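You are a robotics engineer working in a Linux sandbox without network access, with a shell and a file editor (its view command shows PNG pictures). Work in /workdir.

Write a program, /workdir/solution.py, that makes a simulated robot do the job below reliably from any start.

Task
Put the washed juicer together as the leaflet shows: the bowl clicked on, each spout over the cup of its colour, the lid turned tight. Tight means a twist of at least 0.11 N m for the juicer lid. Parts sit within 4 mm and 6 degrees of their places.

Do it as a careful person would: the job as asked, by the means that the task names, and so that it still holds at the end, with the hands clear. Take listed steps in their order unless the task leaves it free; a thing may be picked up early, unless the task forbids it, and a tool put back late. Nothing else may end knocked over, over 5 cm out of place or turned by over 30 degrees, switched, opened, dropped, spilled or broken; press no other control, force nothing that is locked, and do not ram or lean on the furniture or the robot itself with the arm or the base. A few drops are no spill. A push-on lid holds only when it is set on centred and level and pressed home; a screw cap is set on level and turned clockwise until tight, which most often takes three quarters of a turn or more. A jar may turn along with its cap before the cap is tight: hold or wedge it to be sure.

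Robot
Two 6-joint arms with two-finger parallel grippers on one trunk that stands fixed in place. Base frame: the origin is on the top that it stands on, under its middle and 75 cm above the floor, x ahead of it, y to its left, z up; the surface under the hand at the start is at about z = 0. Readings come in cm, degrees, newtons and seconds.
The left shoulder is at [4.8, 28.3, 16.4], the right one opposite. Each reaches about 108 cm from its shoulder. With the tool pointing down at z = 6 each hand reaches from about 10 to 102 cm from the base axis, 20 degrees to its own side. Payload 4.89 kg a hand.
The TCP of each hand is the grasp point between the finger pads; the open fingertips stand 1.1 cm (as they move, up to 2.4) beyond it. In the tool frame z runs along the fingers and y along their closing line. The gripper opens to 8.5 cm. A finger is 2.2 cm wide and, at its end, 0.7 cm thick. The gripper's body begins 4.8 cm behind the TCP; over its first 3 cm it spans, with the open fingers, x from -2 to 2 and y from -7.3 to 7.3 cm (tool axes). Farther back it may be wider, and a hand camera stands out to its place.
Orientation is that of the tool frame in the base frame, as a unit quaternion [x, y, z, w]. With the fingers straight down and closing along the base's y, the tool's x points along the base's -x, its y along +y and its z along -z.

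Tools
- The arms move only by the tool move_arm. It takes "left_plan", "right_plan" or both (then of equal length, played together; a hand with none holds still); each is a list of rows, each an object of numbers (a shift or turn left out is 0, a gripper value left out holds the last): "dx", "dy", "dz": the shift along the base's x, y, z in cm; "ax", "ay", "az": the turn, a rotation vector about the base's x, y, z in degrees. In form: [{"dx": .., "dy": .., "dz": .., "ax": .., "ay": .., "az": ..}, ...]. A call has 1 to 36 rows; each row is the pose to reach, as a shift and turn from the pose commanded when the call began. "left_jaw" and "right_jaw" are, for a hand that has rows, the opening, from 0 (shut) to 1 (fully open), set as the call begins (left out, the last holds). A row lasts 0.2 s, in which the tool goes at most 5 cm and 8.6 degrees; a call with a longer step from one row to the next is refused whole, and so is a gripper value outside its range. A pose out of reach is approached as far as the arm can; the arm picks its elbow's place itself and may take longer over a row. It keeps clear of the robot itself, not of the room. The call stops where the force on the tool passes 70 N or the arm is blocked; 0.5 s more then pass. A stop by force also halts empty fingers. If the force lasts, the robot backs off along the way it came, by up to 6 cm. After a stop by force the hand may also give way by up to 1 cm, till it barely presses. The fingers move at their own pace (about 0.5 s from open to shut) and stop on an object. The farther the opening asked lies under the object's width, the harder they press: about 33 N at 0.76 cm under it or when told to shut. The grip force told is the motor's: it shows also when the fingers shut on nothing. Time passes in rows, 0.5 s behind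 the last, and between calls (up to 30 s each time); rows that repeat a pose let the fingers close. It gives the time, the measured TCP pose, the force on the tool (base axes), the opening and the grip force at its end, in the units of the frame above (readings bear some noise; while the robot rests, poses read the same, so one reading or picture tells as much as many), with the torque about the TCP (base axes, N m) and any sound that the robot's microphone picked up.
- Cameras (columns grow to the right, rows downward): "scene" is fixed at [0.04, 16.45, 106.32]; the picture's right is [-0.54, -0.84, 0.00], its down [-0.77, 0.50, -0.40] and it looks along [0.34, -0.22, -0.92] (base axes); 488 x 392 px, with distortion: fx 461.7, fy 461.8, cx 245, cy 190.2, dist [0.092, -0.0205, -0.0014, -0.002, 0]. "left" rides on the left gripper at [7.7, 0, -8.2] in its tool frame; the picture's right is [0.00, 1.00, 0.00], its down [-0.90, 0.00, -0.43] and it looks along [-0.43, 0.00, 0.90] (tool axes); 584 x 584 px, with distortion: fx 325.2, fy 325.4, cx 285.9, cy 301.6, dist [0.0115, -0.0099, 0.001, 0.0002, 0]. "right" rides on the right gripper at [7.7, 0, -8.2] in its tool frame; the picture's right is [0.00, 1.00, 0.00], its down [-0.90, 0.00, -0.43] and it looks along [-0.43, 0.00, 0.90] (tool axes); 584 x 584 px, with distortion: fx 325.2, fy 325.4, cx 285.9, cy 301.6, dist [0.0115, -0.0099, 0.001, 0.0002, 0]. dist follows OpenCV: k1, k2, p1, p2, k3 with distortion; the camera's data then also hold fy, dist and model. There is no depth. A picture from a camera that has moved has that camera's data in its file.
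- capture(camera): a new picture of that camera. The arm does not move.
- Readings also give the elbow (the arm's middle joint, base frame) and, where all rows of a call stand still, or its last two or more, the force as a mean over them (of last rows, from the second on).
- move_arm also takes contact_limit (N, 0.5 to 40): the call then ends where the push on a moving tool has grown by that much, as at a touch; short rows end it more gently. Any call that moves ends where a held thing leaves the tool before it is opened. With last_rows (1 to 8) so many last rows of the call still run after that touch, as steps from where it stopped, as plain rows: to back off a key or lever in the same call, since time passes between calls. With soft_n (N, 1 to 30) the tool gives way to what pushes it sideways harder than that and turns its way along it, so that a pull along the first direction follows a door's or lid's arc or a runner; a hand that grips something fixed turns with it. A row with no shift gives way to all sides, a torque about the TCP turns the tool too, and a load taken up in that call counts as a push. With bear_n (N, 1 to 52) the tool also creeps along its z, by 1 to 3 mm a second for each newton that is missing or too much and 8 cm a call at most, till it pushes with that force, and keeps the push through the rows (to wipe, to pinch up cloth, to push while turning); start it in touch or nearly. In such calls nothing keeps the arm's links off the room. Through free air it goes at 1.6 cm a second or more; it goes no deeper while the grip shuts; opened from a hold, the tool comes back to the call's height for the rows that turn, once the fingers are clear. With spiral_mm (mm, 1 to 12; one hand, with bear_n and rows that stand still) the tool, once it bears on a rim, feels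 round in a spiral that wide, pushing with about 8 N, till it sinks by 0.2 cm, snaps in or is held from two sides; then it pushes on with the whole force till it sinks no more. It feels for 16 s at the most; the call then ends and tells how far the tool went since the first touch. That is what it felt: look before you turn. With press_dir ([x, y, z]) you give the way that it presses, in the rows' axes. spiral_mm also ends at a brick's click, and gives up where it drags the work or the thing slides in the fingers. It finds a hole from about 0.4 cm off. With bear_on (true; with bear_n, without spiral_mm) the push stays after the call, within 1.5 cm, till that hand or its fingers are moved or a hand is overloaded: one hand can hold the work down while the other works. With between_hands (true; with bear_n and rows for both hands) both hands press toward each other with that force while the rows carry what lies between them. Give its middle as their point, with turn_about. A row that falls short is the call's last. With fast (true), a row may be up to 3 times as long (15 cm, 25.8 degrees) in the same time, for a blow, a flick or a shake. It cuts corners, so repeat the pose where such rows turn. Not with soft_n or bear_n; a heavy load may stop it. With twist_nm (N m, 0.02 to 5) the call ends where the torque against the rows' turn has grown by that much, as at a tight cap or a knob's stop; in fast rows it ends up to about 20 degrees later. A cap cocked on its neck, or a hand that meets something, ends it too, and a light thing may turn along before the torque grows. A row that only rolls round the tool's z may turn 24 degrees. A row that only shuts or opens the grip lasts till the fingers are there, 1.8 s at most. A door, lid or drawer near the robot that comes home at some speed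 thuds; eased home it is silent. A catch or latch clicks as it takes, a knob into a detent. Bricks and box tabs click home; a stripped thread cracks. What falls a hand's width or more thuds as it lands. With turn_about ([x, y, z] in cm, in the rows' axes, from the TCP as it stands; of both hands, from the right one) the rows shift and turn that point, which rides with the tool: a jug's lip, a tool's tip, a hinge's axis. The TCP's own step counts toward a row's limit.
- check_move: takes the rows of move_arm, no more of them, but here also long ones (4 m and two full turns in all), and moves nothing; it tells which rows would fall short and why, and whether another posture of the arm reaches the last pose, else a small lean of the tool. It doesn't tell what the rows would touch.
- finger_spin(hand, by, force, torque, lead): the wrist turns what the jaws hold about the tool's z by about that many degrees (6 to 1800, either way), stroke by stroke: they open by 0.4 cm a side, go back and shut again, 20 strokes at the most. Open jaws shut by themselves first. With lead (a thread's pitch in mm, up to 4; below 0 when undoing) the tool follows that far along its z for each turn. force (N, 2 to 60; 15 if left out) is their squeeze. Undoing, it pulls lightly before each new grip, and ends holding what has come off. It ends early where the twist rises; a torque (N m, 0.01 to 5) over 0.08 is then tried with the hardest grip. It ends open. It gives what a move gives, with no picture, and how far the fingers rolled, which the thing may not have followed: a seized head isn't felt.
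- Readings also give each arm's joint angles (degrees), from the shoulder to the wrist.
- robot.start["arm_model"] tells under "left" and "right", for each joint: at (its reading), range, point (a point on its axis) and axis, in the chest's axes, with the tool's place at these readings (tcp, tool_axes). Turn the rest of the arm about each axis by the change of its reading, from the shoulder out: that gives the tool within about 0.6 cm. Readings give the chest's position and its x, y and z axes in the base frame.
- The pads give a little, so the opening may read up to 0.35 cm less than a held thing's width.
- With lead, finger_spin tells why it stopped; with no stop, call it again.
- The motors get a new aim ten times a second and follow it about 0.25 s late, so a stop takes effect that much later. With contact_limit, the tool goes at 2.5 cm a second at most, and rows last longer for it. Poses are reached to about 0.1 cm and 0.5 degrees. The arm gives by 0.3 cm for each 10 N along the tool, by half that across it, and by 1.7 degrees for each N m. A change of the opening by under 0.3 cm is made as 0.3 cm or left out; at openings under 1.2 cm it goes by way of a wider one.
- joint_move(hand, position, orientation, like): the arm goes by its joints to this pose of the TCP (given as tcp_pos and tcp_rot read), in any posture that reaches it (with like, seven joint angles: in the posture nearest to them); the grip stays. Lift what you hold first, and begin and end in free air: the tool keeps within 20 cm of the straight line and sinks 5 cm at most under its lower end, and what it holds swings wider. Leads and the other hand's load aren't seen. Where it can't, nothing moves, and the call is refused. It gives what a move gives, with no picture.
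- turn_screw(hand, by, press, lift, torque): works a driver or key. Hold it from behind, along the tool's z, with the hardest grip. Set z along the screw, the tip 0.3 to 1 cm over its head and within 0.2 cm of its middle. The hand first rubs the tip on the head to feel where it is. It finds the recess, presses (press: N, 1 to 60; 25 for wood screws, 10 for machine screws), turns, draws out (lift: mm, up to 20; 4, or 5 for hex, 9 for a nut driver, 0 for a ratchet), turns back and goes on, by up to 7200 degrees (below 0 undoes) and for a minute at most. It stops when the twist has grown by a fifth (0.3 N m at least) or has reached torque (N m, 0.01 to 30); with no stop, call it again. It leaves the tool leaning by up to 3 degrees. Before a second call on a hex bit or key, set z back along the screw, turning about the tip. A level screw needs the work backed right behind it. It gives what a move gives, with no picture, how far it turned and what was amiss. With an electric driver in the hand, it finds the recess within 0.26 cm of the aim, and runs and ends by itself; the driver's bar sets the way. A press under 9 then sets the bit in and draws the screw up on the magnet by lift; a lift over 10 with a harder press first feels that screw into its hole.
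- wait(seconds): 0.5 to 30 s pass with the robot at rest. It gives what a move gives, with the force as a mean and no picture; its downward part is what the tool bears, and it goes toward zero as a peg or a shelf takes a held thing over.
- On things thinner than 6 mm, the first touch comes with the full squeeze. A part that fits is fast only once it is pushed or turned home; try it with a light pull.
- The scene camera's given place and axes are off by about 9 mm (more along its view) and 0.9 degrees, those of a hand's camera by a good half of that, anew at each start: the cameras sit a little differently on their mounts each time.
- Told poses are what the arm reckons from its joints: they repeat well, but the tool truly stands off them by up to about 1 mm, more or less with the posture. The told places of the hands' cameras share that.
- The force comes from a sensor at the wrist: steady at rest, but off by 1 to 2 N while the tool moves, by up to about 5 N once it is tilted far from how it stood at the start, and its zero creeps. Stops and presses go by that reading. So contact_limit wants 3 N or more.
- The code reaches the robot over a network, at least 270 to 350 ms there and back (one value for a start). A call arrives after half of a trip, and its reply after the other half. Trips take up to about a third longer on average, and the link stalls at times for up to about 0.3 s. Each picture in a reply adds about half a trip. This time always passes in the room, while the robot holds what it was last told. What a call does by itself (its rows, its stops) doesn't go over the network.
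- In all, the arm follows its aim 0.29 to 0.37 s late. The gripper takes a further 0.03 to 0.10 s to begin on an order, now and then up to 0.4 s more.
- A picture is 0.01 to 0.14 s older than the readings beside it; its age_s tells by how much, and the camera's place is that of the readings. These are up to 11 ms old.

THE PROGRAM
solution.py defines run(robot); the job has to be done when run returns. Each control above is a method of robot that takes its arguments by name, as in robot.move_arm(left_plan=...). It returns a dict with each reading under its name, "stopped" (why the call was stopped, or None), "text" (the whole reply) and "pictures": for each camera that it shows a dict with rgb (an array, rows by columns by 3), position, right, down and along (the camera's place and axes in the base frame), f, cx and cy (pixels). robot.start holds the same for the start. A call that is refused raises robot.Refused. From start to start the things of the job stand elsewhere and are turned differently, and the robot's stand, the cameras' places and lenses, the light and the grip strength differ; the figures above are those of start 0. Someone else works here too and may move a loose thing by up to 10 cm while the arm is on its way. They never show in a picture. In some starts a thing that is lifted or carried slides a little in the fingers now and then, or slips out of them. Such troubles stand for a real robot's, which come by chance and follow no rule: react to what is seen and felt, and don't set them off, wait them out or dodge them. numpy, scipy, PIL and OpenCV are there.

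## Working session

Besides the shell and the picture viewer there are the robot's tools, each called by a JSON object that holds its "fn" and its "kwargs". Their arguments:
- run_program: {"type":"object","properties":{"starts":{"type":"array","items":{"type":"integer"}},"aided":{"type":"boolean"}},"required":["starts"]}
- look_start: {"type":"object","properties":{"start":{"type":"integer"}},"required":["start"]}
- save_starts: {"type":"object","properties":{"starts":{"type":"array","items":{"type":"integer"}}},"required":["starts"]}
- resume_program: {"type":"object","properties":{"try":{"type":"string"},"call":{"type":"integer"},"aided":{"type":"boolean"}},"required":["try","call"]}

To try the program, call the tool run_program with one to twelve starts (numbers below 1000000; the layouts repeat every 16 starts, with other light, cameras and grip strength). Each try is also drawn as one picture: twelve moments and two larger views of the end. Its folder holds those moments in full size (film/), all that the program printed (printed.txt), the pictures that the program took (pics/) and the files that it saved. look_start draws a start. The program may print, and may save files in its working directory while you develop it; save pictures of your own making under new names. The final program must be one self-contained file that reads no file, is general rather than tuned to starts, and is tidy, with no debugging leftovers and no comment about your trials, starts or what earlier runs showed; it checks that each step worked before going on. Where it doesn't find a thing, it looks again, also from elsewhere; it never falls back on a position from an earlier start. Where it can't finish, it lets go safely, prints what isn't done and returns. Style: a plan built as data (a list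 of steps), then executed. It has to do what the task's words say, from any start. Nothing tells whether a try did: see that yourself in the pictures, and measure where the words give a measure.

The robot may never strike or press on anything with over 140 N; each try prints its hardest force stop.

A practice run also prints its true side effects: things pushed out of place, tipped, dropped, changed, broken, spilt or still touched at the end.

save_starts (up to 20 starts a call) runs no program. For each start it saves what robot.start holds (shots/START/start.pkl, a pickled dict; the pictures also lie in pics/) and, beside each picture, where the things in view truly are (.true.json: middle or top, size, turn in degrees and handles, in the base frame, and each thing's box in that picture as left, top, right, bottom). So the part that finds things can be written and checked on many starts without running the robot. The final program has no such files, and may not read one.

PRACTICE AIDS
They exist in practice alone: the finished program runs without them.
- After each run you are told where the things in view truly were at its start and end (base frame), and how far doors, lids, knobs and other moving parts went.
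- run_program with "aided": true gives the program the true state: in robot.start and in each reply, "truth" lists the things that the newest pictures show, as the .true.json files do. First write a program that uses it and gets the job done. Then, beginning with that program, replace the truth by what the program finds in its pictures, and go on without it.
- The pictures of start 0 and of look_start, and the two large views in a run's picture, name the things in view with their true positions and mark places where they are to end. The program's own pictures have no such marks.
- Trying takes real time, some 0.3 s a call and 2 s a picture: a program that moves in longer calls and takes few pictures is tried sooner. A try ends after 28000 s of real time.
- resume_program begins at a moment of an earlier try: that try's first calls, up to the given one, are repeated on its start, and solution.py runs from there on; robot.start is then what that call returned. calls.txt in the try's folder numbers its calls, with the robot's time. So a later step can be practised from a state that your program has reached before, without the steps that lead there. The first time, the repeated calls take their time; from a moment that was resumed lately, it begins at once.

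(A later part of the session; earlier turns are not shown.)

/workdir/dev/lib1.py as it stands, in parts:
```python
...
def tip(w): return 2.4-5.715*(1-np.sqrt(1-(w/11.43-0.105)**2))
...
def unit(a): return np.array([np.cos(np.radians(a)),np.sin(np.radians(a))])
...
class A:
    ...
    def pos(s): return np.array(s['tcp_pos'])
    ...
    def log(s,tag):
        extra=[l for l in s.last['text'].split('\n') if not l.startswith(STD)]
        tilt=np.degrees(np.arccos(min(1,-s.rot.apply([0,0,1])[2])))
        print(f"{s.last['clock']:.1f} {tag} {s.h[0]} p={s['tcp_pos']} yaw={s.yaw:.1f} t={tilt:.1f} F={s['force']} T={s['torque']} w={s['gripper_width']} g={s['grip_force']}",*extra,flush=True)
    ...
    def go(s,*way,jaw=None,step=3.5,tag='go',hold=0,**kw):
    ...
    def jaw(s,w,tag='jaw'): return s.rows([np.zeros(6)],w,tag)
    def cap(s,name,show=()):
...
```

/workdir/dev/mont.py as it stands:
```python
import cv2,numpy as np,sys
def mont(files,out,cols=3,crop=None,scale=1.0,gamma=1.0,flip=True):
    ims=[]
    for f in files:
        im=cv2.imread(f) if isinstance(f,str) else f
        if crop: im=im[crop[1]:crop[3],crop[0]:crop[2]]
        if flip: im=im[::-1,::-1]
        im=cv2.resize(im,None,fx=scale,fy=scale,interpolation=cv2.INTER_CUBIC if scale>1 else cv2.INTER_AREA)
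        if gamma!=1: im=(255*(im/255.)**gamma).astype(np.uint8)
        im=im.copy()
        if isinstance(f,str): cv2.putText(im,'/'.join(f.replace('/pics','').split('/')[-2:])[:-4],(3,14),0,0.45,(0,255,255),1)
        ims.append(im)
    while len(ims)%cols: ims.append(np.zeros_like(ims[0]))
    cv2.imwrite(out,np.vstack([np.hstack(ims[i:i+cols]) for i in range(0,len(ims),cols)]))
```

```bash
cd /workdir; cat $(ls -d runs/* | tail -1)/printed.txt | grep -v 'juicer base \[33.[45], -[34].[09], 5.5\] yaw 9' | sed 's/the commanded pose now lies.*//' | cut -c1-300
```

```text
101.2 w l p=[29.31, -0.64, 18.78] yaw=51.2 t=0.2 F=[0.0, -0.5, -1.4] T=[0.14, 0.07, 0.0] w=0.47 g=30.8
102.4 go l p=[29.46, -0.61, 17.5] yaw=49.1 t=0.1 F=[0.6, -0.2, -0.9] T=[0.08, 0.15, 0.01] w=0.47 g=30.4
106.6 in l p=[29.4, -0.47, 15.46] yaw=49.1 t=0.1 F=[0.0, -0.1, -1.5] T=[0.12, 0.07, 0.01] w=0.47 g=30.5 stopped in row 17 (left hand): the force on the tool changed by as much as was asked; 
   truth a0 juicing bowl [33.5, -4.0, 11.9] yaw 10.0 tilt 0 [8.1, 15.7]
109.6 bear18 l p=[29.45, -0.5, 15.28] yaw=49.1 t=0.2 F=[-3.4, 4.4, 15.7] T=[0.08, 0.22, -0.01] w=0.47 g=30.4
   truth b18 juicing bowl [33.5, -4.0, 11.8] yaw 10.0 tilt 0 [8.0, 15.5]
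112.6 pull l p=[29.44, -0.5, 15.33] yaw=49.1 t=0.1 F=[0.0, 0.1, -1.4] T=[0.05, 0.05, 0.0] w=0.47 g=30.5
   truth pull juicing bowl [33.5, -4.0, 11.9] yaw 10.0 tilt 0 [8.1, 15.6]
114.3 back l p=[29.42, -0.47, 15.42] yaw=49.1 t=0.1 F=[0.1, 0.2, 2.9] T=[0.11, 0.12, 0.02] w=0.47 g=30.6
116.9 bear30 l p=[29.41, -0.48, 15.27] yaw=49.0 t=0.3 F=[-5.2, 5.6, 28.1] T=[0.15, 0.19, -0.01] w=0.47 g=30.4
   truth b30 juicing bowl [33.5, -4.0, 11.8] yaw 10.0 tilt 0 [7.9, 15.6]
clock: 116.9
left_tcp_pos: [29.41, -0.48, 15.27]
left_tcp_rot: [-0.415, 0.91, -0.003, 0.0]
left_force: [-5.2, 5.6, 28.1]
left_mean force: [-4.58, 5.18, 24.67]
left_torque: [0.15, 0.19, -0.01]
left_gripper_width: 0.47
left_grip_force: 30.4
left_joint angles: [45.0, 3.3, 0.0, 116.4, 120.0, 89.9, 94.1]
left_elbow: [7.22, 39.79, 58.78]
right_tcp_pos: [31.93, -31.93, 27.98]
right_tcp_rot: [0.003, 1.0, -0.001, -0.003]
right_force: [0.0, 0.7, 0.0]
right_mean force: [-0.26, 0.72, 0.17]
right_torque: [-0.11, 0.0, 0.0]
right_gripper_width: 8.49
right_grip_force: 0.1
right_joint angles: [-7.5, -35.5, 0.0, 123.7, 88.0, 90.1, -7.2]
right_elbow: [-18.42, -38.09, 51.01]
left joints allow a turn about the tool's z of: [270.0, -80.0]
chest position: [0.01, 0.01, 16.4]
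chest axes: [[1.0, 0.0, 0.0003], [0.0, 1.0, 0.0], [-0.0003, 0.0, 1.0]]
119.9 pull l p=[29.45, -0.51, 15.28] yaw=49.0 t=0.3 F=[-0.9, 1.4, 8.3] T=[0.03, 0.13, 0.0] w=0.47 g=30.3
   truth pull juicing bowl [33.6, -4.0, 11.8] yaw 10.0 tilt 0 [8.0, 15.6]
121.5 back l p=[29.45, -0.52, 15.28] yaw=49.0 t=0.3 F=[-1.2, 1.8, 10.5] T=[0.09, 0.22, 0.0] w=0.47 g=30.5
124.0 bear45 l p=[29.46, -0.48, 14.51] yaw=48.9 t=0.1 F=[-5.0, 7.8, 35.0] T=[-0.08, 0.2, -0.09] w=0.43 g=30.5
   truth b45 juicing bowl [33.6, -4.0, 11.8] yaw 10.0 tilt 1 [7.9, 15.7]
127.0 pull l p=[29.48, -0.52, 14.52] yaw=49.1 t=0.3 F=[-1.1, 2.3, 14.4] T=[-0.04, 0.22, 0.0] w=0.43 g=30.0
   truth pull juicing bowl [33.6, -4.0, 11.8] yaw 10.0 tilt 0 [8.0, 15.6]
129.4 back l p=[29.45, -0.5, 14.54] yaw=49.1 t=0.3 F=[0.3, -0.9, -1.1] T=[0.18, 0.09, 0.0] w=0.43 g=30.1
131.5 twist12 l p=[28.79, -1.38, 14.67] yaw=60.9 t=0.2 F=[0.7, 1.0, -0.1] T=[-0.07, 0.13, -0.01] w=0.43 g=30.3
   truth tw juicing bowl [33.5, -4.0, 11.9] yaw 22.0 tilt 0 [8.1, 15.6]
134.1 twist-12 l p=[29.44, -0.45, 14.67] yaw=49.0 t=0.0 F=[-0.1, 0.0, 0.2] T=[0.04, 0.05, 0.01] w=0.43 g=29.7
   truth tw juicing bowl [33.5, -3.9, 11.9] yaw 10.0 tilt 0 [8.1, 15.6]
136.8 twist20 l p=[28.46, -2.06, 14.59] yaw=68.8 t=0.3 F=[-2.2, 3.0, 12.7] T=[0.02, 0.14, -0.12] w=0.43 g=30.5
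   truth tw juicing bowl [33.5, -4.0, 11.9] yaw 30.0 tilt 0 [8.0, 15.7]
139.9 twist-20 l p=[29.35, -0.6, 14.55] yaw=49.2 t=0.2 F=[-5.0, 0.2, 13.0] T=[0.05, 0.28, 0.1] w=0.47 g=31.0
   truth tw juicing bowl [33.5, -4.0, 11.8] yaw 12.0 tilt 0 [8.0, 15.7]
142.9 pull l p=[29.39, -0.48, 14.7] yaw=49.0 t=0.4 F=[0.4, -0.4, -1.8] T=[0.12, 0.12, 0.0] w=0.43 g=29.9
   truth pull juicing bowl [33.5, -4.0, 11.9] yaw 10.0 tilt 0 [8.1, 15.7]
145.1 back l p=[29.42, -0.49, 15.21] yaw=49.1 t=0.1 F=[0.3, -0.3, -1.6] T=[0.1, 0.1, 0.0] w=0.43 g=30.0
146.4 jaw l p=[29.45, -0.55, 15.2] yaw=49.1 t=0.1 F=[0.4, -0.3, -0.2] T=[0.05, 0.05, 0.0] w=1.67 g=0.1
147.8 go l p=[29.41, -0.51, 21.01] yaw=49.1 t=0.1 F=[0.1, -0.1, 0.5] T=[0.02, 0.01, -0.02] w=1.67 g=0.1
   truth rel juicing bowl [33.5, -4.0, 11.9] yaw 10.0 tilt 0 [8.1, 15.6]
149.6 go l p=[33.59, -4.02, 21.01] yaw=49.1 t=0.3 F=[0.3, 0.0, -0.3] T=[0.0, 0.05, -0.01] w=2.39 g=0.1
153.3 go l p=[33.48, -4.01, 14.02] yaw=49.0 t=0.6 F=[0.4, -0.1, 0.6] T=[0.03, 0.04, 0.0] w=2.39 g=0.0
157.6 floor l p=[33.42, -4.07, 11.92] yaw=49.1 t=0.1 F=[0.1, -0.7, 0.9] T=[0.1, -0.01, 0.0] w=2.39 g=0.0 stopped in row 17 (left hand): the force on the tool changed by as much as was asked; 
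160.1 bear15 l p=[33.46, -4.11, 11.89] yaw=49.1 t=0.1 F=[-2.2, 2.2, 14.8] T=[0.23, 0.14, 0.01] w=2.48 g=2.6
   truth c15 juicing bowl [33.5, -4.0, 11.9] yaw 10.0 tilt 0 [8.1, 15.6]
163.1 bear30 l p=[33.44, -4.11, 11.8] yaw=49.1 t=0.0 F=[-4.9, 5.4, 30.2] T=[0.28, 0.23, 0.02] w=2.48 g=2.4 heard: snap
   truth c30 juicing bowl [33.5, -3.9, 11.8] yaw 10.0 tilt 0 [8.0, 15.5]
166.1 bear45 l p=[33.45, -4.11, 11.8] yaw=49.1 t=0.0 F=[-7.9, 8.4, 44.9] T=[0.38, 0.24, 0.02] w=2.48 g=2.1
   truth c45 juicing bowl [33.5, -4.0, 11.8] yaw 10.0 tilt 0 [8.0, 15.5]
168.1 go l p=[33.46, -3.96, 19.24] yaw=49.1 t=0.1 F=[0.1, -0.1, -0.7] T=[0.03, 0.02, -0.01] w=2.39 g=0.0
169.4 go l p=[29.4, -0.56, 20.95] yaw=49.1 t=0.1 F=[0.3, 0.0, 0.2] T=[0.0, 0.04, 0.0] w=2.39 g=0.0
170.8 go l p=[29.51, -0.52, 15.45] yaw=49.1 t=0.1 F=[0.6, -0.5, -0.2] T=[0.07, 0.09, 0.01] w=2.39 g=0.1
172.1 jaw l p=[29.41, -0.44, 15.47] yaw=49.0 t=0.2 F=[-2.2, 2.6, 1.2] T=[0.03, 0.06, -0.02] w=0.43 g=30.7
173.7 pull l p=[29.41, -0.44, 15.47] yaw=49.0 t=0.1 F=[0.1, 0.3, 0.7] T=[0.16, 0.06, 0.0] w=0.43 g=30.2 stopped in row 4 (left hand): the force on the tool changed by as much as was asked; 
   truth pull juicing bowl [33.5, -3.9, 11.8] yaw 10.0 tilt 0 [8.0, 15.5]
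   truth pull juicer base [33.5, -4.0, 5.5] yaw 10.0 tilt 0 [0.0, 11.0]
175.4 back l p=[29.41, -0.44, 15.47] yaw=49.1 t=0.1 F=[0.4, -0.2, 0.3] T=[-0.02, 0.15, -0.02] w=0.43 g=30.6 stopped in row 2 (left hand): the force on the tool changed by as much as was asked; 
177.0 twist10 l p=[29.14, -0.67, 15.47] yaw=51.4 t=0.3 F=[-2.0, -2.4, -0.3] T=[0.0, 0.04, -0.11] w=0.43 g=30.0 stopped in row 3 (left hand): the torque grew by the amount asked; the commanded pose is now the measured one
   truth tw juicing bowl [33.3, -4.0, 11.8] yaw 12.0 tilt 0 [8.0, 15.5]
   truth tw juicer base [33.3, -4.0, 5.5] yaw 11.0 tilt 0 [0.0, 11.0]
180.1 twist-10 l p=[29.62, 0.11, 15.47] yaw=42.1 t=0.7 F=[-9.6, 3.0, 1.8] T=[-0.13, 0.06, 0.24] w=0.47 g=30.9
   truth tw juicing bowl [33.5, -3.5, 11.8] yaw 8.0 tilt 0 [8.0, 15.5]
   truth tw juicer base [33.4, -3.5, 5.5] yaw 7.0 tilt 0 [0.0, 11.0]
```

```bash
cd /workdir; cat > solution.py <<'EOF'
import sys; sys.path.insert(0,'/workdir/dev')
from lib1 import *
def chk(robot,a,*way):
    rows=[dict(zip(['dx','dy','dz','ax','ay','az'],map(float,np.r_[np.array(w[:3])-a.pos,0,0,w[3]-a.yaw]))) for w in way]
    t=time.time(); r=robot.check_move(**{a.h+'_plan':rows})
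    print('CHK',np.round(way[-1],1),round(time.time()-t,1),{k:v for k,v in r.items() if k not in('truth','pictures','text')})
    return r
def run(robot):
    a=A(robot,'left'); a.last=robot.wait(seconds=.5); b=A(robot,'right'); b.last=a.last
    B=['juicing bowl','juicer base']; c=np.array([33.49,-4.04]); y=49
    g=c+5.37*unit(y+90)
    a.go([*g,17.5,y]); a.go([*g,14.9,y],step=.15,contact_limit=4,tag='in')
    a.jaw(2.2); a.go([*g,19],[*c,19],[*c,13.5]); a.cap('floor',B)
    a.rows([np.zeros(6)]*8,tag='bear',bear_n=22)
    a.rows([np.zeros(6)]*8,tag='bear',bear_n=32); print(a.last.keys(), a.last.get('heard'))
    a.go([*c,22],[*(c+3*unit(y)),25],jaw=2.2); a.go(a.pos,jaw=8.5); a.cap('snapped',B); a.go([32,32,28,0])
    c=np.array([33.42,-4.10]); s=np.array([24.24,-38.77])
    for yaw,off in [(0,-4.7),(0,4.7),(0,0),(90,-4.7),(90,4.7),(-90,4.7),(150,0),(-120,0),(170,0)]:
        q=s+off*unit(yaw+90); r=chk(robot,b,[*q,20,yaw],[*q,8.5,yaw])
    print(r['text'])
    S=['strainer basket']
    b.go([*s,20,60],jaw=5.5); b.go([*s,12,60]); b.cap('s_pre',S)
    b.go([*s,7.7-1.0+tip(7.3),60],step=.5,contact_limit=5)
    b.jaw(8.5,'spread'); b.go([*s,13]); T=b.cap('s_held',S)
    if T[S[0]]['centre'][2]>6:
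        b.go([*s,27],[*c,27,0],[*c,24.6]); b.cap('s_hover',S)
        b.go([*c,19.5],step=.5,contact_limit=5); b.go([*c,15.5],step=.15,contact_limit=4,tag='in'); b.cap('s_in',S); b.jaw(5.5)
    else:
        b.jaw(2.6); q=s+4.72*unit(150); b.go([*q,13,60]); b.go([*q,7.7-1+2.4]); b.jaw(0); b.go([*q,13]); b.cap('s_held2',S)
        g=c+4.72*unit(90); b.go([*q,27],[*g,27,0],[*g,24.8]); b.cap('s_hover',S)
        b.go([*g,19.5],step=.5,contact_limit=5); b.go([*g,16.5],step=.15,contact_limit=4,tag='in'); b.cap('s_in',S); b.jaw(1.6)
    b.go([*b.pos[:2],22],[c[0]+3,c[1],25]); b.go(b.pos,jaw=8.5); b.cap('s_done',S+B); b.go([32,-32,28,0])
    # auger
    S=['auger']; c=np.array([33.49,-4.02]); a.go([32.4,20.6,12],jaw=4.2); T=a.cap('a_pre',S); s=np.array(T['auger']['centre'][:2])+[.02,-.08]
    a.go([*s,12]); a.go([*s,8.4]); a.jaw(0); a.go([*s,27],[*c,27],[*c,25]); a.cap('a_hover',S)
    a.go([*c,20],step=.5,contact_limit=5); a.go([*c,17],step=.15,contact_limit=4,tag='in'); a.jaw(3)
    a.go([*c,22],[c[0]+3,c[1],25]); a.go(a.pos,jaw=8.5); a.cap('a_done',S+['strainer basket']); a.go([32,32,28,0])
    # lid
    S=['juicer lid']; c=np.array([33.42,-4.08]); b.go([43,-24.9,20],[43,-24.9,12],jaw=6.6); T=b.cap('l_pre',S); s=np.array(T[S[0]]['centre'][:2])+[-.06,-.08]
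    b.go([*s,12]); b.go([*s,8.75]); b.jaw(0); b.go([*s,28],[*c,28,130]); b.go([*c,25.5,130]); b.cap('l_hover',S)
    b.go([*c,22.5],step=.15,contact_limit=4,tag='in'); b.cap('l_in',S+B)
    def turn(d,st,tw,bear=6):
        n=int(abs(d)/st); k=dict(bear_n=bear) if bear else {}
        b.rows([[0,0,0,0,0,d*i/n] for i in range(1,n+1)],tag=f'turn{d} tw{tw} b{bear}',twist_nm=tw,**k); b.cap('l_t',S+B); return b.last['stopped']
    def regrip():
        b.jaw(6); b.rows([[0,0,0,0,0,20*i] for i in range(1,11)],tag='back'); b.jaw(0)
    turned=0
    for i in range(8):
        if turned>=240: regrip(); turned-=200
        st=turn(-60,6,.06); turned+=60
        if st: break
    if turned>=200: regrip()
    b.last=robot.wait(seconds=.5); b.log('wait')
    for i in range(5): turn(-6,1,.5,12)
    turn(8,1,.5,12); turn(8,1,.5,12); turn(-30,1.5,.2,12)
    b.jaw(6); b.go([*c,28],[c[0]+3*unit(b.yaw)[0],c[1]+3*unit(b.yaw)[1],31]); b.go(b.pos,jaw=8.5); b.cap('l_done',S+B); b.go([32,-32,31,0])
    # hopper
    S=['hopper']; a.go([30.3,32,8],jaw=5); T=a.cap('h_pre',S); s=np.array(T['hopper']['centre'][:2])+[.02,-.08]
    q=s+[0,4.39]; a.go([*q,8],jaw=1.2); a.go([*q,6.5]); a.go([*q,4.4],step=.1,contact_limit=3,tag='depth'); a.cap('h_depth',S)
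    a.go([*q,8],[*s,8],jaw=1.2); a.go([*s,8],jaw=6.0); a.go([*s,3.7-.55+tip(6.7)]); a.jaw(8.5,'spread'); a.go([*s,10]); a.cap('h_held',S)
    a.go([*s,30],[*c,30]); a.cap('h_hover',S)
EOF
```

```text
(no output)
```

{"fn": "resume_program", "kwargs": {"try": "runs/006_start0", "call": 59, "aided": true}}

```text
start 0: the program ran to its end; ended at 274 s after 110 calls; force stops 1, the hardest at 84 N; side effects: juicer hopper is still touched; picture: runs/008_start0/film.png
truly, at the start (base frame, cm): juicer base middle [33.4, -3.9, 5.5], turned 9.0 degrees; juice cup middle [26.4, -24.6, 3.4], turned 61.0 degrees; pulp cup middle [45.8, -39.1, 3.4], turned -90.0 degrees; juice sieve middle [36.6, -37.6, 1.4], turned -90.0 degrees; hopper middle [30.3, 32.1, 2.1], turned -15.0 degrees; strainer basket middle [24.3, -38.7, 4.1], turned 40.0 degrees; auger middle [32.4, 20.7, 4.1], turned -93.0 degrees; pusher middle [23.4, 22.5, 4.4], turned -93.0 degrees; juicing bowl middle [43.7, 27.6, 4.2], turned -93.0 degrees; juicer lid middle [43.1, -24.8, 4.2], turned -90.0 degrees; square bowl middle [54.1, 52.7, 17.1], turned -78.0 degrees; square bowl middle [62.8, 35.2, 2.2], turned -113.0 degrees; teal tray middle [35.2, 28.0, 0.6], turned -93.0 degrees; juicer leaflet middle [61.8, -29.7, 13.3], turned -90.0 degrees; wire rack middle [59.2, 59.9, 8.6], turned -90.0 degrees; blue tray middle [34.8, -30.6, 0.6], turned -90.0 degrees
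truly, at the end (base frame, cm): juicer base middle [33.4, -3.9, 5.5], turned 9.0 degrees; juice cup middle [43.1, -2.5, 3.7], turned 70.0 degrees; pulp cup middle [23.8, -5.6, 3.7], turned -81.0 degrees; juice sieve middle [43.1, -2.5, 6.8], turned -81.0 degrees; hopper middle [33.5, -4.1, 27.7], turned -15.0 degrees; strainer basket middle [24.3, -38.7, 4.1], turned 40.0 degrees; pusher middle [23.4, 22.5, 4.4], turned -93.0 degrees; juicing bowl middle [33.5, -3.9, 11.8], turned 9.0 degrees; juicer lid middle [33.4, -3.9, 18.5], turned -133.0 degrees; blue tray middle [34.8, -30.6, 0.6], turned -90.0 degrees; juicer leaflet middle [61.8, -29.7, 13.3], turned -90.0 degrees; teal tray middle [35.2, 28.0, 0.6], turned -93.0 degrees
: 1, the hardest at 84 N
246.6 go r p=[35.22, -6.51, 30.94] yaw=-53.1 t=0.3 F=[-0.5, -0.3, 0.0] T=[0.02, -0.06, 0.02] w=6.08 g=0.1 stops so far: 1, the hardest at 84 N
248.4 go r p=[35.22, -6.47, 31.01] yaw=-53.1 t=0.4 F=[-0.7, -0.2, 0.0] T=[0.02, -0.05, -0.01] w=8.53 g=0.1 stops so far: 1, the hardest at 84 N
   truth l_done juicer lid [33.4, -3.9, 18.5] yaw -133.0 tilt 0 [14.7, 22.2]
   truth l_done juicing bowl [33.5, -3.9, 11.8] yaw 9.0 tilt 0 [8.0, 15.5]
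   truth l_done juicer base [33.4, -3.9, 5.5] yaw 9.0 tilt 0 [0.0, 11.0]
251.4 go r p=[31.99, -31.94, 30.96] yaw=0.1 t=0.2 F=[0.1, 0.6, -0.4] T=[-0.1, 0.02, 0.0] w=8.53 g=0.1 stops so far: 1, the hardest at 84 N
253.5 go l p=[30.29, 32.02, 8.02] yaw=0.1 t=0.4 F=[0.5, 0.0, 0.6] T=[0.0, 0.08, 0.01] w=5.05 g=0.1 stops so far: 1, the hardest at 84 N
   truth h_pre hopper [30.3, 32.1, 2.1] yaw -15.0 tilt 0 [0.4, 3.7]
255.3 go l p=[30.32, 36.41, 7.98] yaw=0.1 t=0.4 F=[1.1, -0.5, 0.1] T=[0.08, 0.16, 0.0] w=1.24 g=0.1 stops so far: 1, the hardest at 84 N
256.5 go l p=[30.32, 36.35, 6.48] yaw=0.1 t=0.4 F=[0.4, 0.0, 0.4] T=[0.02, 0.08, 0.01] w=1.24 g=0.0 stops so far: 1, the hardest at 84 N
261.6 depth l p=[30.35, 36.42, 4.58] yaw=0.1 t=0.3 F=[1.0, 0.2, 1.3] T=[-0.07, 0.13, 0.0] w=1.24 g=0.3 stops so far: 1, the hardest at 84 N stopped in row 21 (left hand): the force on the tool changed by as much as was asked; the commanded pose now lies on the row's line, as far along as the tool got
   truth h_depth hopper [30.2, 32.4, 2.5] yaw -17.0 tilt 9 [0.0, 5.0]
263.6 go l p=[30.29, 32.05, 8.04] yaw=0.1 t=0.4 F=[0.5, 1.0, -0.1] T=[-0.14, 0.09, 0.01] w=1.24 g=0.0 stops so far: 1, the hardest at 84 N
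265.4 go l p=[30.34, 31.98, 8.0] yaw=0.1 t=0.4 F=[1.0, 0.1, 0.0] T=[-0.01, 0.16, -0.01] w=6.04 g=0.1 stops so far: 1, the hardest at 84 N
266.5 go l p=[30.27, 32.05, 4.92] yaw=0.1 t=0.1 F=[0.5, 0.4, 1.3] T=[-0.17, 0.12, 0.0] w=6.04 g=0.5 stops so far: 1, the hardest at 84 N
267.8 spread l p=[30.27, 32.03, 4.88] yaw=0.1 t=0.1 F=[0.6, 0.3, 0.1] T=[-0.03, 0.08, 0.0] w=8.65 g=0.1 stops so far: 1, the hardest at 84 N
269.1 go l p=[30.32, 32.04, 9.94] yaw=0.1 t=0.1 F=[0.5, 0.1, -0.2] T=[0.0, 0.06, -0.01] w=8.65 g=0.1 stops so far: 1, the hardest at 84 N
   truth h_held hopper [30.4, 32.1, 7.7] yaw -15.0 tilt 0 [6.0, 9.3]
273.9 go l p=[33.43, -4.16, 29.98] yaw=0.1 t=0.2 F=[0.1, 0.6, -0.5] T=[-0.09, 0.02, 0.0] w=8.65 g=0.1 stops so far: 1, the hardest at 84 N
   truth h_hover hopper [33.5, -4.1, 27.7] yaw -15.0 tilt 0 [26.0, 29.4]
```

```bash
cd /workdir; cat $(ls -d runs/* | tail -1)/printed.txt | grep -v 'juicer base \[33.[45], -[34].[09], 5.5\] yaw 9' | grep -v '^[0-9.]* go .*g=[0-9.]*$' | sed 's/the commanded pose now lies.*//' | cut -c1-500
```

```text
106.7 in l p=[29.4, -0.46, 15.45] yaw=49.1 t=0.1 F=[0.3, -0.2, -0.7] T=[0.13, 0.07, 0.01] w=0.47 g=30.5 stopped in row 17 (left hand): the force on the tool changed by as much as was asked; 
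108.0 jaw l p=[29.4, -0.46, 15.43] yaw=49.1 t=0.3 F=[0.2, -0.1, 0.0] T=[0.01, 0.03, 0.0] w=2.2 g=0.1
   truth floor juicing bowl [33.5, -4.0, 11.9] yaw 9.0 tilt 0 [8.1, 15.6]
113.1 bear l p=[33.57, -4.07, 11.81] yaw=49.1 t=0.1 F=[-4.1, 4.6, 21.3] T=[0.06, 0.05, 0.03] w=2.2 g=0.2 heard: snap
115.6 bear l p=[33.57, -4.08, 11.81] yaw=49.1 t=0.1 F=[-6.4, 7.4, 33.6] T=[0.1, 0.11, 0.0] w=2.23 g=0.5
dict_keys(['stopped', 'text', 'clock', 'left_tcp_pos', 'left_tcp_rot', 'left_force', 'left_mean force', 'left_torque', 'left_gripper_width', 'left_grip_force', 'left_joint angles', 'left_elbow', 'right_tcp_pos', 'right_tcp_rot', 'right_force', 'right_mean force', 'right_torque', 'right_gripper_width', 'right_grip_force', 'right_joint angles', 'right_elbow', "left joints allow a turn about the tool's z of", 'chest position', 'chest axes', 'truth', 'pictures']) None
   truth snapped juicing bowl [33.5, -3.9, 11.8] yaw 9.0 tilt 0 [8.0, 15.5]
CHK [ 24.2 -43.5   8.5   0. ] 0.4 {'stopped': None, 'right hand would fall short': "row 2 (row 2: the arm would meet the robot's body; short by 11.5 cm and 0.0 degrees; no clear posture reaches the last pose from here; it does with the tool turned by [-11.0, 11.0, 0.0] degrees about the base axes)"}
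CHK [ 24.2 -34.1   8.5   0. ] 0.5 {'stopped': None, 'right hand would fall short': "row 2 (row 2: the arm would meet the robot's body; short by 5.2 cm and 0.0 degrees; no clear posture reaches the last pose from here; it does with the tool turned by [-15.0, 0.0, 0.0] degrees about the base axes)"}
CHK [ 24.2 -38.8   8.5   0. ] 0.5 {'stopped': None, 'right hand would fall short': "row 2 (row 2: the arm would meet the robot's body; short by 4.7 cm and 0.0 degrees; no clear posture reaches the last pose from here; it does with the tool turned by [-11.0, 11.0, 0.0] degrees about the base axes)"}
CHK [ 28.9 -38.8   8.5  90. ] 0.5 {'stopped': None, 'every row is in reach': ''}
CHK [ 19.5 -38.8   8.5  90. ] 0.8 {'stopped': None, 'right hand would fall short': "row 1, 2 (row 1: the arm would meet the robot's body; short by 4.8 cm and 27.0 degrees; no clear posture reaches the last pose from here; it does with the tool turned by [-21.0, 21.0, 0.0] degrees about the base axes)"}
CHK [ 28.9 -38.8   8.5 -90. ] 0.5 {'stopped': None, 'every row is in reach': ''}
CHK [ 24.2 -38.8   8.5 150. ] 0.4 {'stopped': None, 'right hand would fall short': 'row 1, 2 (row 1: joint 6 at its end (1 is at the shoulder); short by 0.8 cm and 8.0 degrees; no clear posture reaches the last pose from here; it does with the tool turned by [-14.0, -4.0, 0.0] degrees about the base axes)'}
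CHK [  24.2  -38.8    8.5 -120. ] 0.5 {'stopped': None, 'right hand would fall short': "row 1, 2 (row 1: the arm would meet the robot's body; short by 0.8 cm and 7.0 degrees; no clear posture reaches the last pose from here; it does with the tool turned by [-13.0, 7.0, 0.0] degrees about the base axes)"}
CHK [ 24.2 -38.8   8.5 170. ] 0.6 {'stopped': None, 'right hand would fall short': 'row 1, 2 (row 1: joint 6 at its end (1 is at the shoulder); short by 2.0 cm and 24.0 degrees; no clear posture reaches the last pose from here; it does with the tool turned by [-15.0, 3.0, 0.0] degrees about the base axes)'}
right hand would fall short: row 1, 2 (row 1: joint 6 at its end (1 is at the shoulder); short by 2.0 cm and 24.0 degrees; no clear posture reaches the last pose from here; it does with the tool turned by [-15.0, 3.0, 0.0] degrees about the base axes)
128.1 go r p=[24.66, -38.34, 20.43] yaw=56.8 t=0.0 F=[-0.1, 0.0, 0.1] T=[-0.01, 0.0, 0.03] w=5.49 g=0.0 right hand out of reach, approached as far as the arm can: row 9 (row 9: the arm would meet the robot's body; short by 0.7 cm and 3.0 degrees)
129.3 go r p=[24.57, -38.52, 18.24] yaw=57.6 t=0.3 F=[-0.3, -0.2, 0.2] T=[0.01, -0.01, 0.03] w=5.49 g=0.1 right hand out of reach, approached as far as the arm can: row 1 (row 1: the arm would meet the robot's body; short by 0.6 cm and 0.0 degrees)
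   truth s_pre strainer basket [24.3, -38.7, 4.1] yaw 40.0 tilt 0 [0.4, 7.7]
130.8 go r p=[24.53, -38.54, 18.14] yaw=57.6 t=0.3 F=[0.1, 0.1, 0.0] T=[-0.05, 0.01, 0.03] w=5.49 g=0.1 right hand out of reach, approached as far as the arm can: row 1 (row 1: the arm would meet the robot's body; short by 0.4 cm and 0.0 degrees)
132.2 spread r p=[24.72, -38.64, 18.2] yaw=57.5 t=0.3 F=[7.8, -5.4, 0.3] T=[0.08, 0.08, -0.06] w=8.37 g=0.1
133.5 go r p=[25.06, -39.16, 16.69] yaw=56.9 t=5.8 F=[2.5, -2.8, 3.7] T=[0.2, 0.18, 0.04] w=8.56 g=0.1 stops so far: 1, the hardest at 84 N stopped in row 2 (right hand): the force on the tool passed its limit at 84 N (the readings are from after the stop); the commanded pose is now the measured one
   truth s_held strainer basket [24.3, -38.7, 4.1] yaw 40.0 tilt 0 [0.4, 7.7]
135.6 jaw r p=[25.03, -39.09, 16.64] yaw=57.1 t=3.5 F=[-0.5, -0.2, 0.4] T=[0.04, -0.06, 0.0] w=2.6 g=0.0 stops so far: 1, the hardest at 84 N
136.7 go r p=[24.37, -38.78, 16.12] yaw=57.6 t=2.7 F=[0.0, -0.5, 0.3] T=[0.04, 0.0, 0.04] w=2.6 g=0.1 right hand out of reach, approached as far as the arm can: row 1 (row 1: the arm would meet the robot's body; short by 2.4 cm and 3.0 degrees) stops so far: 1, the hardest at 84 N
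137.9 go r p=[24.36, -38.78, 16.1] yaw=57.6 t=2.7 F=[-0.2, -0.5, 0.0] T=[0.04, -0.01, 0.02] w=2.6 g=0.0 right hand out of reach, approached as far as the arm can: row 1 (row 1: the arm would meet the robot's body; short by 2.8 cm and 3.0 degrees) stops so far: 1, the hardest at 84 N
139.2 jaw r p=[24.36, -38.78, 16.1] yaw=57.6 t=2.7 F=[-0.3, 0.1, -0.3] T=[-0.04, -0.03, 0.03] w=0.0 g=26.1 stops so far: 1, the hardest at 84 N
140.3 go r p=[24.03, -38.57, 15.91] yaw=57.6 t=2.3 F=[0.0, -0.4, 0.0] T=[0.05, 0.0, 0.03] w=0.0 g=26.6 right hand out of reach, approached as far as the arm can: row 1 (row 1: the arm would meet the robot's body; short by 2.4 cm and 2.0 degrees) stops so far: 1, the hardest at 84 N
   truth s_held2 strainer basket [24.3, -38.7, 4.1] yaw 40.0 tilt 0 [0.4, 7.7]
145.1 go r p=[33.44, 0.62, 24.74] yaw=-0.1 t=0.1 F=[-0.1, -0.1, 0.3] T=[-0.01, 0.01, 0.02] w=0.0 g=25.4 stops so far: 1, the hardest at 84 N
   truth s_hover strainer basket [24.3, -38.7, 4.1] yaw 40.0 tilt 0 [0.4, 7.7]
148.7 go r p=[33.42, 0.66, 19.53] yaw=-0.0 t=0.3 F=[-0.2, 0.1, 0.2] T=[-0.04, -0.03, 0.04] w=0.0 g=25.7 stops so far: 1, the hardest at 84 N
152.5 in r p=[33.39, 0.6, 17.76] yaw=-0.1 t=0.7 F=[-0.3, -0.9, 0.7] T=[0.01, -0.04, 0.02] w=0.0 g=26.0 stops so far: 1, the hardest at 84 N stopped in row 15 (right hand): the force on the tool changed by as much as was asked; 
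   truth s_in strainer basket [24.3, -38.7, 4.1] yaw 40.0 tilt 0 [0.4, 7.7]
154.3 jaw r p=[33.38, 0.59, 17.84] yaw=-0.1 t=0.6 F=[-0.2, -1.1, 1.9] T=[-0.07, -0.04, 0.01] w=1.64 g=0.1 stops so far: 1, the hardest at 84 N
156.0 go r p=[36.43, -4.12, 24.96] yaw=-0.0 t=0.3 F=[-0.4, 0.6, -0.4] T=[-0.11, -0.04, 0.01] w=1.61 g=0.2 stops so far: 1, the hardest at 84 N
157.8 go r p=[36.42, -4.1, 24.94] yaw=-0.0 t=0.2 F=[-0.4, 0.9, -0.6] T=[-0.15, -0.03, 0.02] w=8.49 g=0.1 stops so far: 1, the hardest at 84 N
   truth s_done strainer basket [24.3, -38.7, 4.1] yaw 40.0 tilt 0 [0.4, 7.7]
   truth s_done juicing bowl [33.5, -3.9, 11.8] yaw 9.0 tilt 0 [8.0, 15.5]
160.9 go r p=[31.98, -31.95, 28.01] yaw=-0.0 t=0.2 F=[0.8, 0.1, -0.5] T=[-0.05, 0.15, 0.0] w=8.49 g=0.2 stops so far: 1, the hardest at 84 N
163.1 go l p=[32.35, 20.6, 12.01] yaw=0.1 t=0.4 F=[0.3, -0.5, -0.2] T=[0.07, 0.03, 0.01] w=4.19 g=0.0 stops so far: 1, the hardest at 84 N
   truth a_pre auger [32.4, 20.7, 4.1] yaw -93.0 tilt 0 [0.4, 7.8]
164.7 go l p=[32.51, 20.63, 12.03] yaw=0.1 t=0.2 F=[0.4, 0.0, 0.2] T=[-0.01, 0.05, 0.01] w=4.19 g=0.0 stops so far: 1, the hardest at 84 N
166.0 go l p=[32.33, 20.62, 8.39] yaw=0.1 t=0.4 F=[0.2, -0.7, 0.6] T=[0.11, 0.03, 0.0] w=4.19 g=0.0 stops so far: 1, the hardest at 84 N
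167.5 jaw l p=[32.34, 20.6, 8.41] yaw=0.1 t=0.4 F=[0.4, -0.5, 1.2] T=[0.01, 0.04, 0.0] w=1.8 g=33.5 stops so far: 1, the hardest at 84 N
171.5 go l p=[33.58, -4.01, 25.0] yaw=0.1 t=0.4 F=[0.5, -0.4, -0.2] T=[0.05, 0.06, 0.01] w=1.8 g=32.5 stops so far: 1, the hardest at 84 N
   truth a_hover auger [33.5, -4.0, 20.7] yaw -93.0 tilt 1 [16.9, 24.4]
175.1 go l p=[33.4, -4.0, 19.98] yaw=0.1 t=0.2 F=[0.9, -0.1, -0.3] T=[0.02, 0.11, 0.02] w=1.8 g=32.8 stops so far: 1, the hardest at 84 N
179.8 in l p=[33.48, -4.04, 17.44] yaw=0.1 t=0.3 F=[0.0, 0.1, 0.9] T=[-0.01, -0.03, 0.0] w=1.8 g=32.8 stops so far: 1, the hardest at 84 N stopped in row 20 (left hand): the force on the tool changed by as much as was asked; 
181.2 jaw l p=[33.48, -4.04, 17.43] yaw=0.1 t=0.3 F=[0.0, -0.2, 0.6] T=[0.04, -0.01, 0.01] w=3.01 g=0.1 stops so far: 1, the hardest at 84 N
182.9 go l p=[36.53, -4.01, 25.01] yaw=0.1 t=0.4 F=[0.1, -0.2, 0.1] T=[0.02, 0.01, 0.0] w=3.01 g=0.1 stops so far: 1, the hardest at 84 N
184.6 go l p=[36.53, -4.01, 25.0] yaw=0.1 t=0.3 F=[-0.2, -0.4, -0.2] T=[0.04, -0.03, -0.01] w=8.53 g=0.1 stops so far: 1, the hardest at 84 N
   truth a_done auger [33.4, -4.0, 13.1] yaw -93.0 tilt 0 [9.4, 16.8]
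   truth a_done strainer basket [24.3, -38.7, 4.1] yaw 40.0 tilt 0 [0.4, 7.7]
188.2 go l p=[32.02, 31.97, 27.98] yaw=0.1 t=0.4 F=[0.8, -0.5, -0.1] T=[0.07, 0.12, -0.01] w=8.53 g=0.1 stops so far: 1, the hardest at 84 N
190.8 go r p=[43.06, -24.91, 12.02] yaw=-0.1 t=0.4 F=[0.0, 0.8, -0.4] T=[-0.13, 0.02, 0.03] w=6.6 g=0.0 stops so far: 1, the hardest at 84 N
   truth l_pre juicer lid [43.1, -24.8, 4.2] yaw -90.0 tilt 0 [0.4, 7.9]
192.4 go r p=[42.95, -24.88, 12.01] yaw=-0.1 t=0.2 F=[0.3, 0.1, -0.3] T=[-0.03, 0.07, 0.03] w=6.6 g=0.1 stops so far: 1, the hardest at 84 N
193.5 go r p=[43.07, -24.86, 8.72] yaw=-0.1 t=0.2 F=[-0.3, 0.0, -0.4] T=[0.0, -0.03, 0.04] w=6.6 g=0.1 stops so far: 1, the hardest at 84 N
195.5 jaw r p=[43.07, -24.86, 8.74] yaw=-0.0 t=0.3 F=[0.0, 0.1, -0.5] T=[-0.04, -0.02, 0.03] w=4.5 g=32.3 stops so far: 1, the hardest at 84 N
201.3 go r p=[33.46, -4.07, 27.96] yaw=130.0 t=0.3 F=[-0.4, 0.7, -1.2] T=[-0.11, -0.07, 0.03] w=4.5 g=33.0 stops so far: 1, the hardest at 84 N
202.4 go r p=[33.42, -4.12, 25.53] yaw=129.9 t=0.1 F=[-0.1, 0.9, -1.8] T=[-0.17, 0.01, 0.04] w=4.5 g=33.0 stops so far: 1, the hardest at 84 N
   truth l_hover juicer lid [33.5, -4.1, 20.9] yaw 40.0 tilt 0 [17.1, 24.7]
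207.0 in r p=[33.38, -3.95, 23.35] yaw=129.9 t=0.2 F=[-0.2, 4.9, -2.2] T=[-0.13, 0.11, -0.01] w=4.5 g=32.2 stops so far: 1, the hardest at 84 N stopped in row 17 (right hand): the force on the tool changed by as much as was asked; 
   truth l_in juicer lid [33.5, -4.0, 18.8] yaw 40.0 tilt 0 [15.0, 22.5]
   truth l_in juicing bowl [33.5, -3.9, 11.8] yaw 9.0 tilt 0 [8.0, 15.5]
210.8 turn-60 tw0.06 b6 r p=[33.43, -3.97, 23.26] yaw=70.0 t=0.4 F=[0.2, 1.8, 3.3] T=[0.08, -0.13, 0.04] w=4.5 g=32.2 stops so far: 1, the hardest at 84 N
   truth l_t juicer lid [33.5, -4.0, 18.7] yaw -20.0 tilt 0 [14.9, 22.4]
   truth l_t juicing bowl [33.5, -3.9, 11.8] yaw 9.0 tilt 0 [8.0, 15.5]
214.3 turn-60 tw0.06 b6 r p=[33.45, -4.01, 23.17] yaw=10.0 t=0.4 F=[0.6, 3.3, 4.8] T=[-0.29, -0.18, 0.04] w=4.5 g=33.1 stops so far: 1, the hardest at 84 N
   truth l_t juicer lid [33.5, -4.0, 18.6] yaw -80.0 tilt 0 [14.8, 22.3]
   truth l_t juicing bowl [33.5, -3.9, 11.8] yaw 9.0 tilt 0 [8.0, 15.5]
217.3 turn-60 tw0.06 b6 r p=[33.44, -4.03, 23.09] yaw=-31.5 t=0.2 F=[0.8, -0.1, 0.0] T=[0.01, 0.12, -0.08] w=4.5 g=32.6 stops so far: 1, the hardest at 84 N stopped in row 9 (right hand): the torque grew by the amount asked; the commanded pose is now the measured one
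   truth l_t juicer lid [33.5, -4.0, 18.5] yaw -121.0 tilt 0 [14.7, 22.2]
   truth l_t juicing bowl [33.5, -3.9, 11.8] yaw 9.0 tilt 0 [8.0, 15.5]
219.1 wait r p=[33.44, -4.03, 23.09] yaw=-31.3 t=0.2 F=[0.7, -0.1, -0.1] T=[0.01, 0.09, -0.08] w=4.5 g=32.2 stops so far: 1, the hardest at 84 N
221.2 turn-6 tw0.5 b12 r p=[33.44, -4.03, 23.08] yaw=-36.8 t=0.2 F=[-2.0, -2.0, 12.2] T=[-0.06, 0.11, 0.16] w=4.5 g=32.9 stops so far: 1, the hardest at 84 N
   truth l_t juicer lid [33.5, -3.9, 18.5] yaw -127.0 tilt 0 [14.7, 22.2]
   truth l_t juicing bowl [33.5, -3.9, 11.8] yaw 9.0 tilt 0 [8.0, 15.5]
223.8 turn-6 tw0.5 b12 r p=[33.44, -4.02, 23.07] yaw=-42.6 t=0.4 F=[-1.4, -0.9, 9.9] T=[-0.17, 0.14, 0.24] w=4.5 g=32.6 stops so far: 1, the hardest at 84 N
   truth l_t juicer lid [33.5, -3.9, 18.5] yaw -133.0 tilt 0 [14.7, 22.2]
   truth l_t juicing bowl [33.5, -3.9, 11.8] yaw 9.0 tilt 0 [8.0, 15.5]
226.4 turn-6 tw0.5 b12 r p=[33.43, -4.02, 23.06] yaw=-48.7 t=0.3 F=[-1.5, -1.4, 9.5] T=[-0.11, 0.12, 0.23] w=4.5 g=32.4 stops so far: 1, the hardest at 84 N
   truth l_t juicer lid [33.5, -3.9, 18.5] yaw -139.0 tilt 0 [14.7, 22.2]
   truth l_t juicing bowl [33.5, -3.9, 11.8] yaw 9.0 tilt 0 [8.0, 15.5]
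229.4 turn-6 tw0.5 b12 r p=[33.45, -4.05, 23.03] yaw=-54.0 t=0.5 F=[-0.9, -2.7, 11.3] T=[-0.07, 0.18, 0.55] w=4.5 g=32.4 stops so far: 1, the hardest at 84 N
   truth l_t juicer lid [33.5, -3.9, 18.5] yaw -140.0 tilt 0 [14.7, 22.2]
   truth l_t juicing bowl [33.5, -3.9, 11.8] yaw 9.0 tilt 0 [8.0, 15.5]
232.0 turn-6 tw0.5 b12 r p=[33.51, -4.2, 23.06] yaw=-60.3 t=0.4 F=[0.6, -9.0, 12.8] T=[-0.25, 0.18, 0.47] w=4.43 g=31.4 stops so far: 1, the hardest at 84 N
   truth l_t juicer lid [33.4, -3.9, 18.5] yaw -140.0 tilt 0 [14.7, 22.2]
   truth l_t juicing bowl [33.5, -3.9, 11.8] yaw 9.0 tilt 0 [8.0, 15.5]
235.8 turn8 tw0.5 b12 r p=[33.54, -4.17, 23.07] yaw=-53.6 t=0.5 F=[0.1, -7.9, 12.9] T=[-0.18, -0.15, -0.21] w=4.43 g=30.9 stops so far: 1, the hardest at 84 N
   truth l_t juicer lid [33.4, -3.9, 18.5] yaw -134.0 tilt 0 [14.7, 22.2]
   truth l_t juicing bowl [33.5, -3.9, 11.8] yaw 9.0 tilt 0 [8.0, 15.5]
238.8 turn8 tw0.5 b12 r p=[33.56, -4.15, 23.08] yaw=-45.3 t=0.5 F=[2.3, -4.3, 11.2] T=[-0.28, -0.12, -0.13] w=4.43 g=30.5 stops so far: 1, the hardest at 84 N
   truth l_t juicer lid [33.4, -3.9, 18.5] yaw -125.0 tilt 0 [14.7, 22.2]
   truth l_t juicing bowl [33.5, -3.9, 11.8] yaw 9.0 tilt 0 [8.0, 15.5]
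243.1 turn-30 tw0.2 b12 r p=[33.53, -4.18, 23.07] yaw=-53.6 t=0.4 F=[0.0, -0.1, 0.0] T=[-0.06, 0.05, -0.17] w=4.43 g=30.5 stops so far: 1, the hardest at 84 N stopped in row 7 (right hand): the torque grew by the amount asked; the commanded pose is now the measured one
   truth l_t juicer lid [33.4, -3.9, 18.5] yaw -133.0 tilt 0 [14.7, 22.2]
   truth l_t juicing bowl [33.5, -3.9, 11.8] yaw 9.0 tilt 0 [8.0, 15.5]
244.9 jaw r p=[33.53, -4.18, 23.06] yaw=-53.1 t=0.4 F=[-0.3, 0.3, -0.7] T=[-0.06, -0.03, 0.02] w=6.08 g=0.0 stops so far: 1, the hardest at 84 N
246.6 go r p=[35.22, -6.51, 30.94] yaw=-53.1 t=0.3 F=[-0.5, -0.3, 0.0] T=[0.02, -0.06, 0.02] w=6.08 g=0.1 stops so far: 1, the hardest at 84 N
248.4 go r p=[35.22, -6.47, 31.01] yaw=-53.1 t=0.4 F=[-0.7, -0.2, 0.0] T=[0.02, -0.05, -0.01] w=8.53 g=0.1 stops so far: 1, the hardest at 84 N
   truth l_done juicer lid [33.4, -3.9, 18.5] yaw -133.0 tilt 0 [14.7, 22.2]
   truth l_done juicing bowl [33.5, -3.9, 11.8] yaw 9.0 tilt 0 [8.0, 15.5]
251.4 go r p=[31.99, -31.94, 30.96] yaw=0.1 t=0.2 F=[0.1, 0.6, -0.4] T=[-0.1, 0.02, 0.0] w=8.53 g=0.1 stops so far: 1, the hardest at 84 N
253.5 go l p=[30.29, 32.02, 8.02] yaw=0.1 t=0.4 F=[0.5, 0.0, 0.6] T=[0.0, 0.08, 0.01] w=5.05 g=0.1 stops so far: 1, the hardest at 84 N
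   truth h_pre hopper [30.3, 32.1, 2.1] yaw -15.0 tilt 0 [0.4, 3.7]
255.3 go l p=[30.32, 36.41, 7.98] yaw=0.1 t=0.4 F=[1.1, -0.5, 0.1] T=[0.08, 0.16, 0.0] w=1.24 g=0.1 stops so far: 1, the hardest at 84 N
256.5 go l p=[30.32, 36.35, 6.48] yaw=0.1 t=0.4 F=[0.4, 0.0, 0.4] T=[0.02, 0.08, 0.01] w=1.24 g=0.0 stops so far: 1, the hardest at 84 N
261.6 depth l p=[30.35, 36.42, 4.58] yaw=0.1 t=0.3 F=[1.0, 0.2, 1.3] T=[-0.07, 0.13, 0.0] w=1.24 g=0.3 stops so far: 1, the hardest at 84 N stopped in row 21 (left hand): the force on the tool changed by as much as was asked; 
   truth h_depth hopper [30.2, 32.4, 2.5] yaw -17.0 tilt 9 [0.0, 5.0]
263.6 go l p=[30.29, 32.05, 8.04] yaw=0.1 t=0.4 F=[0.5, 1.0, -0.1] T=[-0.14, 0.09, 0.01] w=1.24 g=0.0 stops so far: 1, the hardest at 84 N
265.4 go l p=[30.34, 31.98, 8.0] yaw=0.1 t=0.4 F=[1.0, 0.1, 0.0] T=[-0.01, 0.16, -0.01] w=6.04 g=0.1 stops so far: 1, the hardest at 84 N
266.5 go l p=[30.27, 32.05, 4.92] yaw=0.1 t=0.1 F=[0.5, 0.4, 1.3] T=[-0.17, 0.12, 0.0] w=6.04 g=0.5 stops so far: 1, the hardest at 84 N
267.8 spread l p=[30.27, 32.03, 4.88] yaw=0.1 t=0.1 F=[0.6, 0.3, 0.1] T=[-0.03, 0.08, 0.0] w=8.65 g=0.1 stops so far: 1, the hardest at 84 N
269.1 go l p=[30.32, 32.04, 9.94] yaw=0.1 t=0.1 F=[0.5, 0.1, -0.2] T=[0.0, 0.06, -0.01] w=8.65 g=0.1 stops so far: 1, the hardest at 84 N
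   truth h_held hopper [30.4, 32.1, 7.7] yaw -15.0 tilt 0 [6.0, 9.3]
273.9 go l p=[33.43, -4.16, 29.98] yaw=0.1 t=0.2 F=[0.1, 0.6, -0.5] T=[-0.09, 0.02, 0.0] w=8.65 g=0.1 stops so far: 1, the hardest at 84 N
   truth h_hover hopper [33.5, -4.1, 27.7] yaw -15.0 tilt 0 [26.0, 29.4]
```

```bash
cd /workdir; ls -l --time-style=full-iso runs/008_start0/*.pkl | awk '{print substr($7,1,8),$9}' | sort | head -30 | xargs; ls runs/008_start0/film; python3 -c "
import sys,glob; sys.path.insert(0,'dev')
from mont import mont
d='runs/008_start0/'
import cv2
f=sorted(glob.glob(d+'film/*'))
ims=[cv2.resize(cv2.imread(x),(584,469)) for x in f[1:4]]
ims=[cv2.copyMakeBorder(i,0,584-469,0,0,0) for i in ims]
mont(ims+[d+'s_held.png',d+'floor.png',d+'snapped.png',d+'l_pre.png',d+'l_done.png'],'pics/m0.png',cols=4,scale=0.85,gamma=0.8,flip=False)
"
```

```text
11:08:34 runs/008_start0/floor.pkl 11:08:53 runs/008_start0/snapped.pkl 11:09:17 runs/008_start0/s_pre.pkl 11:09:23 runs/008_start0/s_held.pkl 11:09:34 runs/008_start0/s_held2.pkl 11:09:51 runs/008_start0/s_hover.pkl 11:10:04 runs/008_start0/s_in.pkl 11:10:15 runs/008_start0/s_done.pkl 11:10:31 runs/008_start0/a_pre.pkl 11:10:47 runs/008_start0/a_hover.pkl 11:11:07 runs/008_start0/a_done.pkl 11:11:25 runs/008_start0/l_pre.pkl 11:11:55 runs/008_start0/l_hover.pkl 11:12:05 runs/008_start0/l_in.pkl 11:14:13 runs/008_start0/l_t.pkl 11:14:23 runs/008_start0/l_done.pkl 11:14:32 runs/008_start0/h_pre.pkl 11:14:45 runs/008_start0/h_depth.pkl 11:14:59 runs/008_start0/h_held.pkl 11:15:10 runs/008_start0/h_hover.pkl
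00_99s.png
01_113s.png
02_119s.png
03_136s.png
04_153s.png
05_161s.png
06_181s.png
07_191s.png
08_214s.png
09_239s.png
10_251s.png
11_274s.png
```

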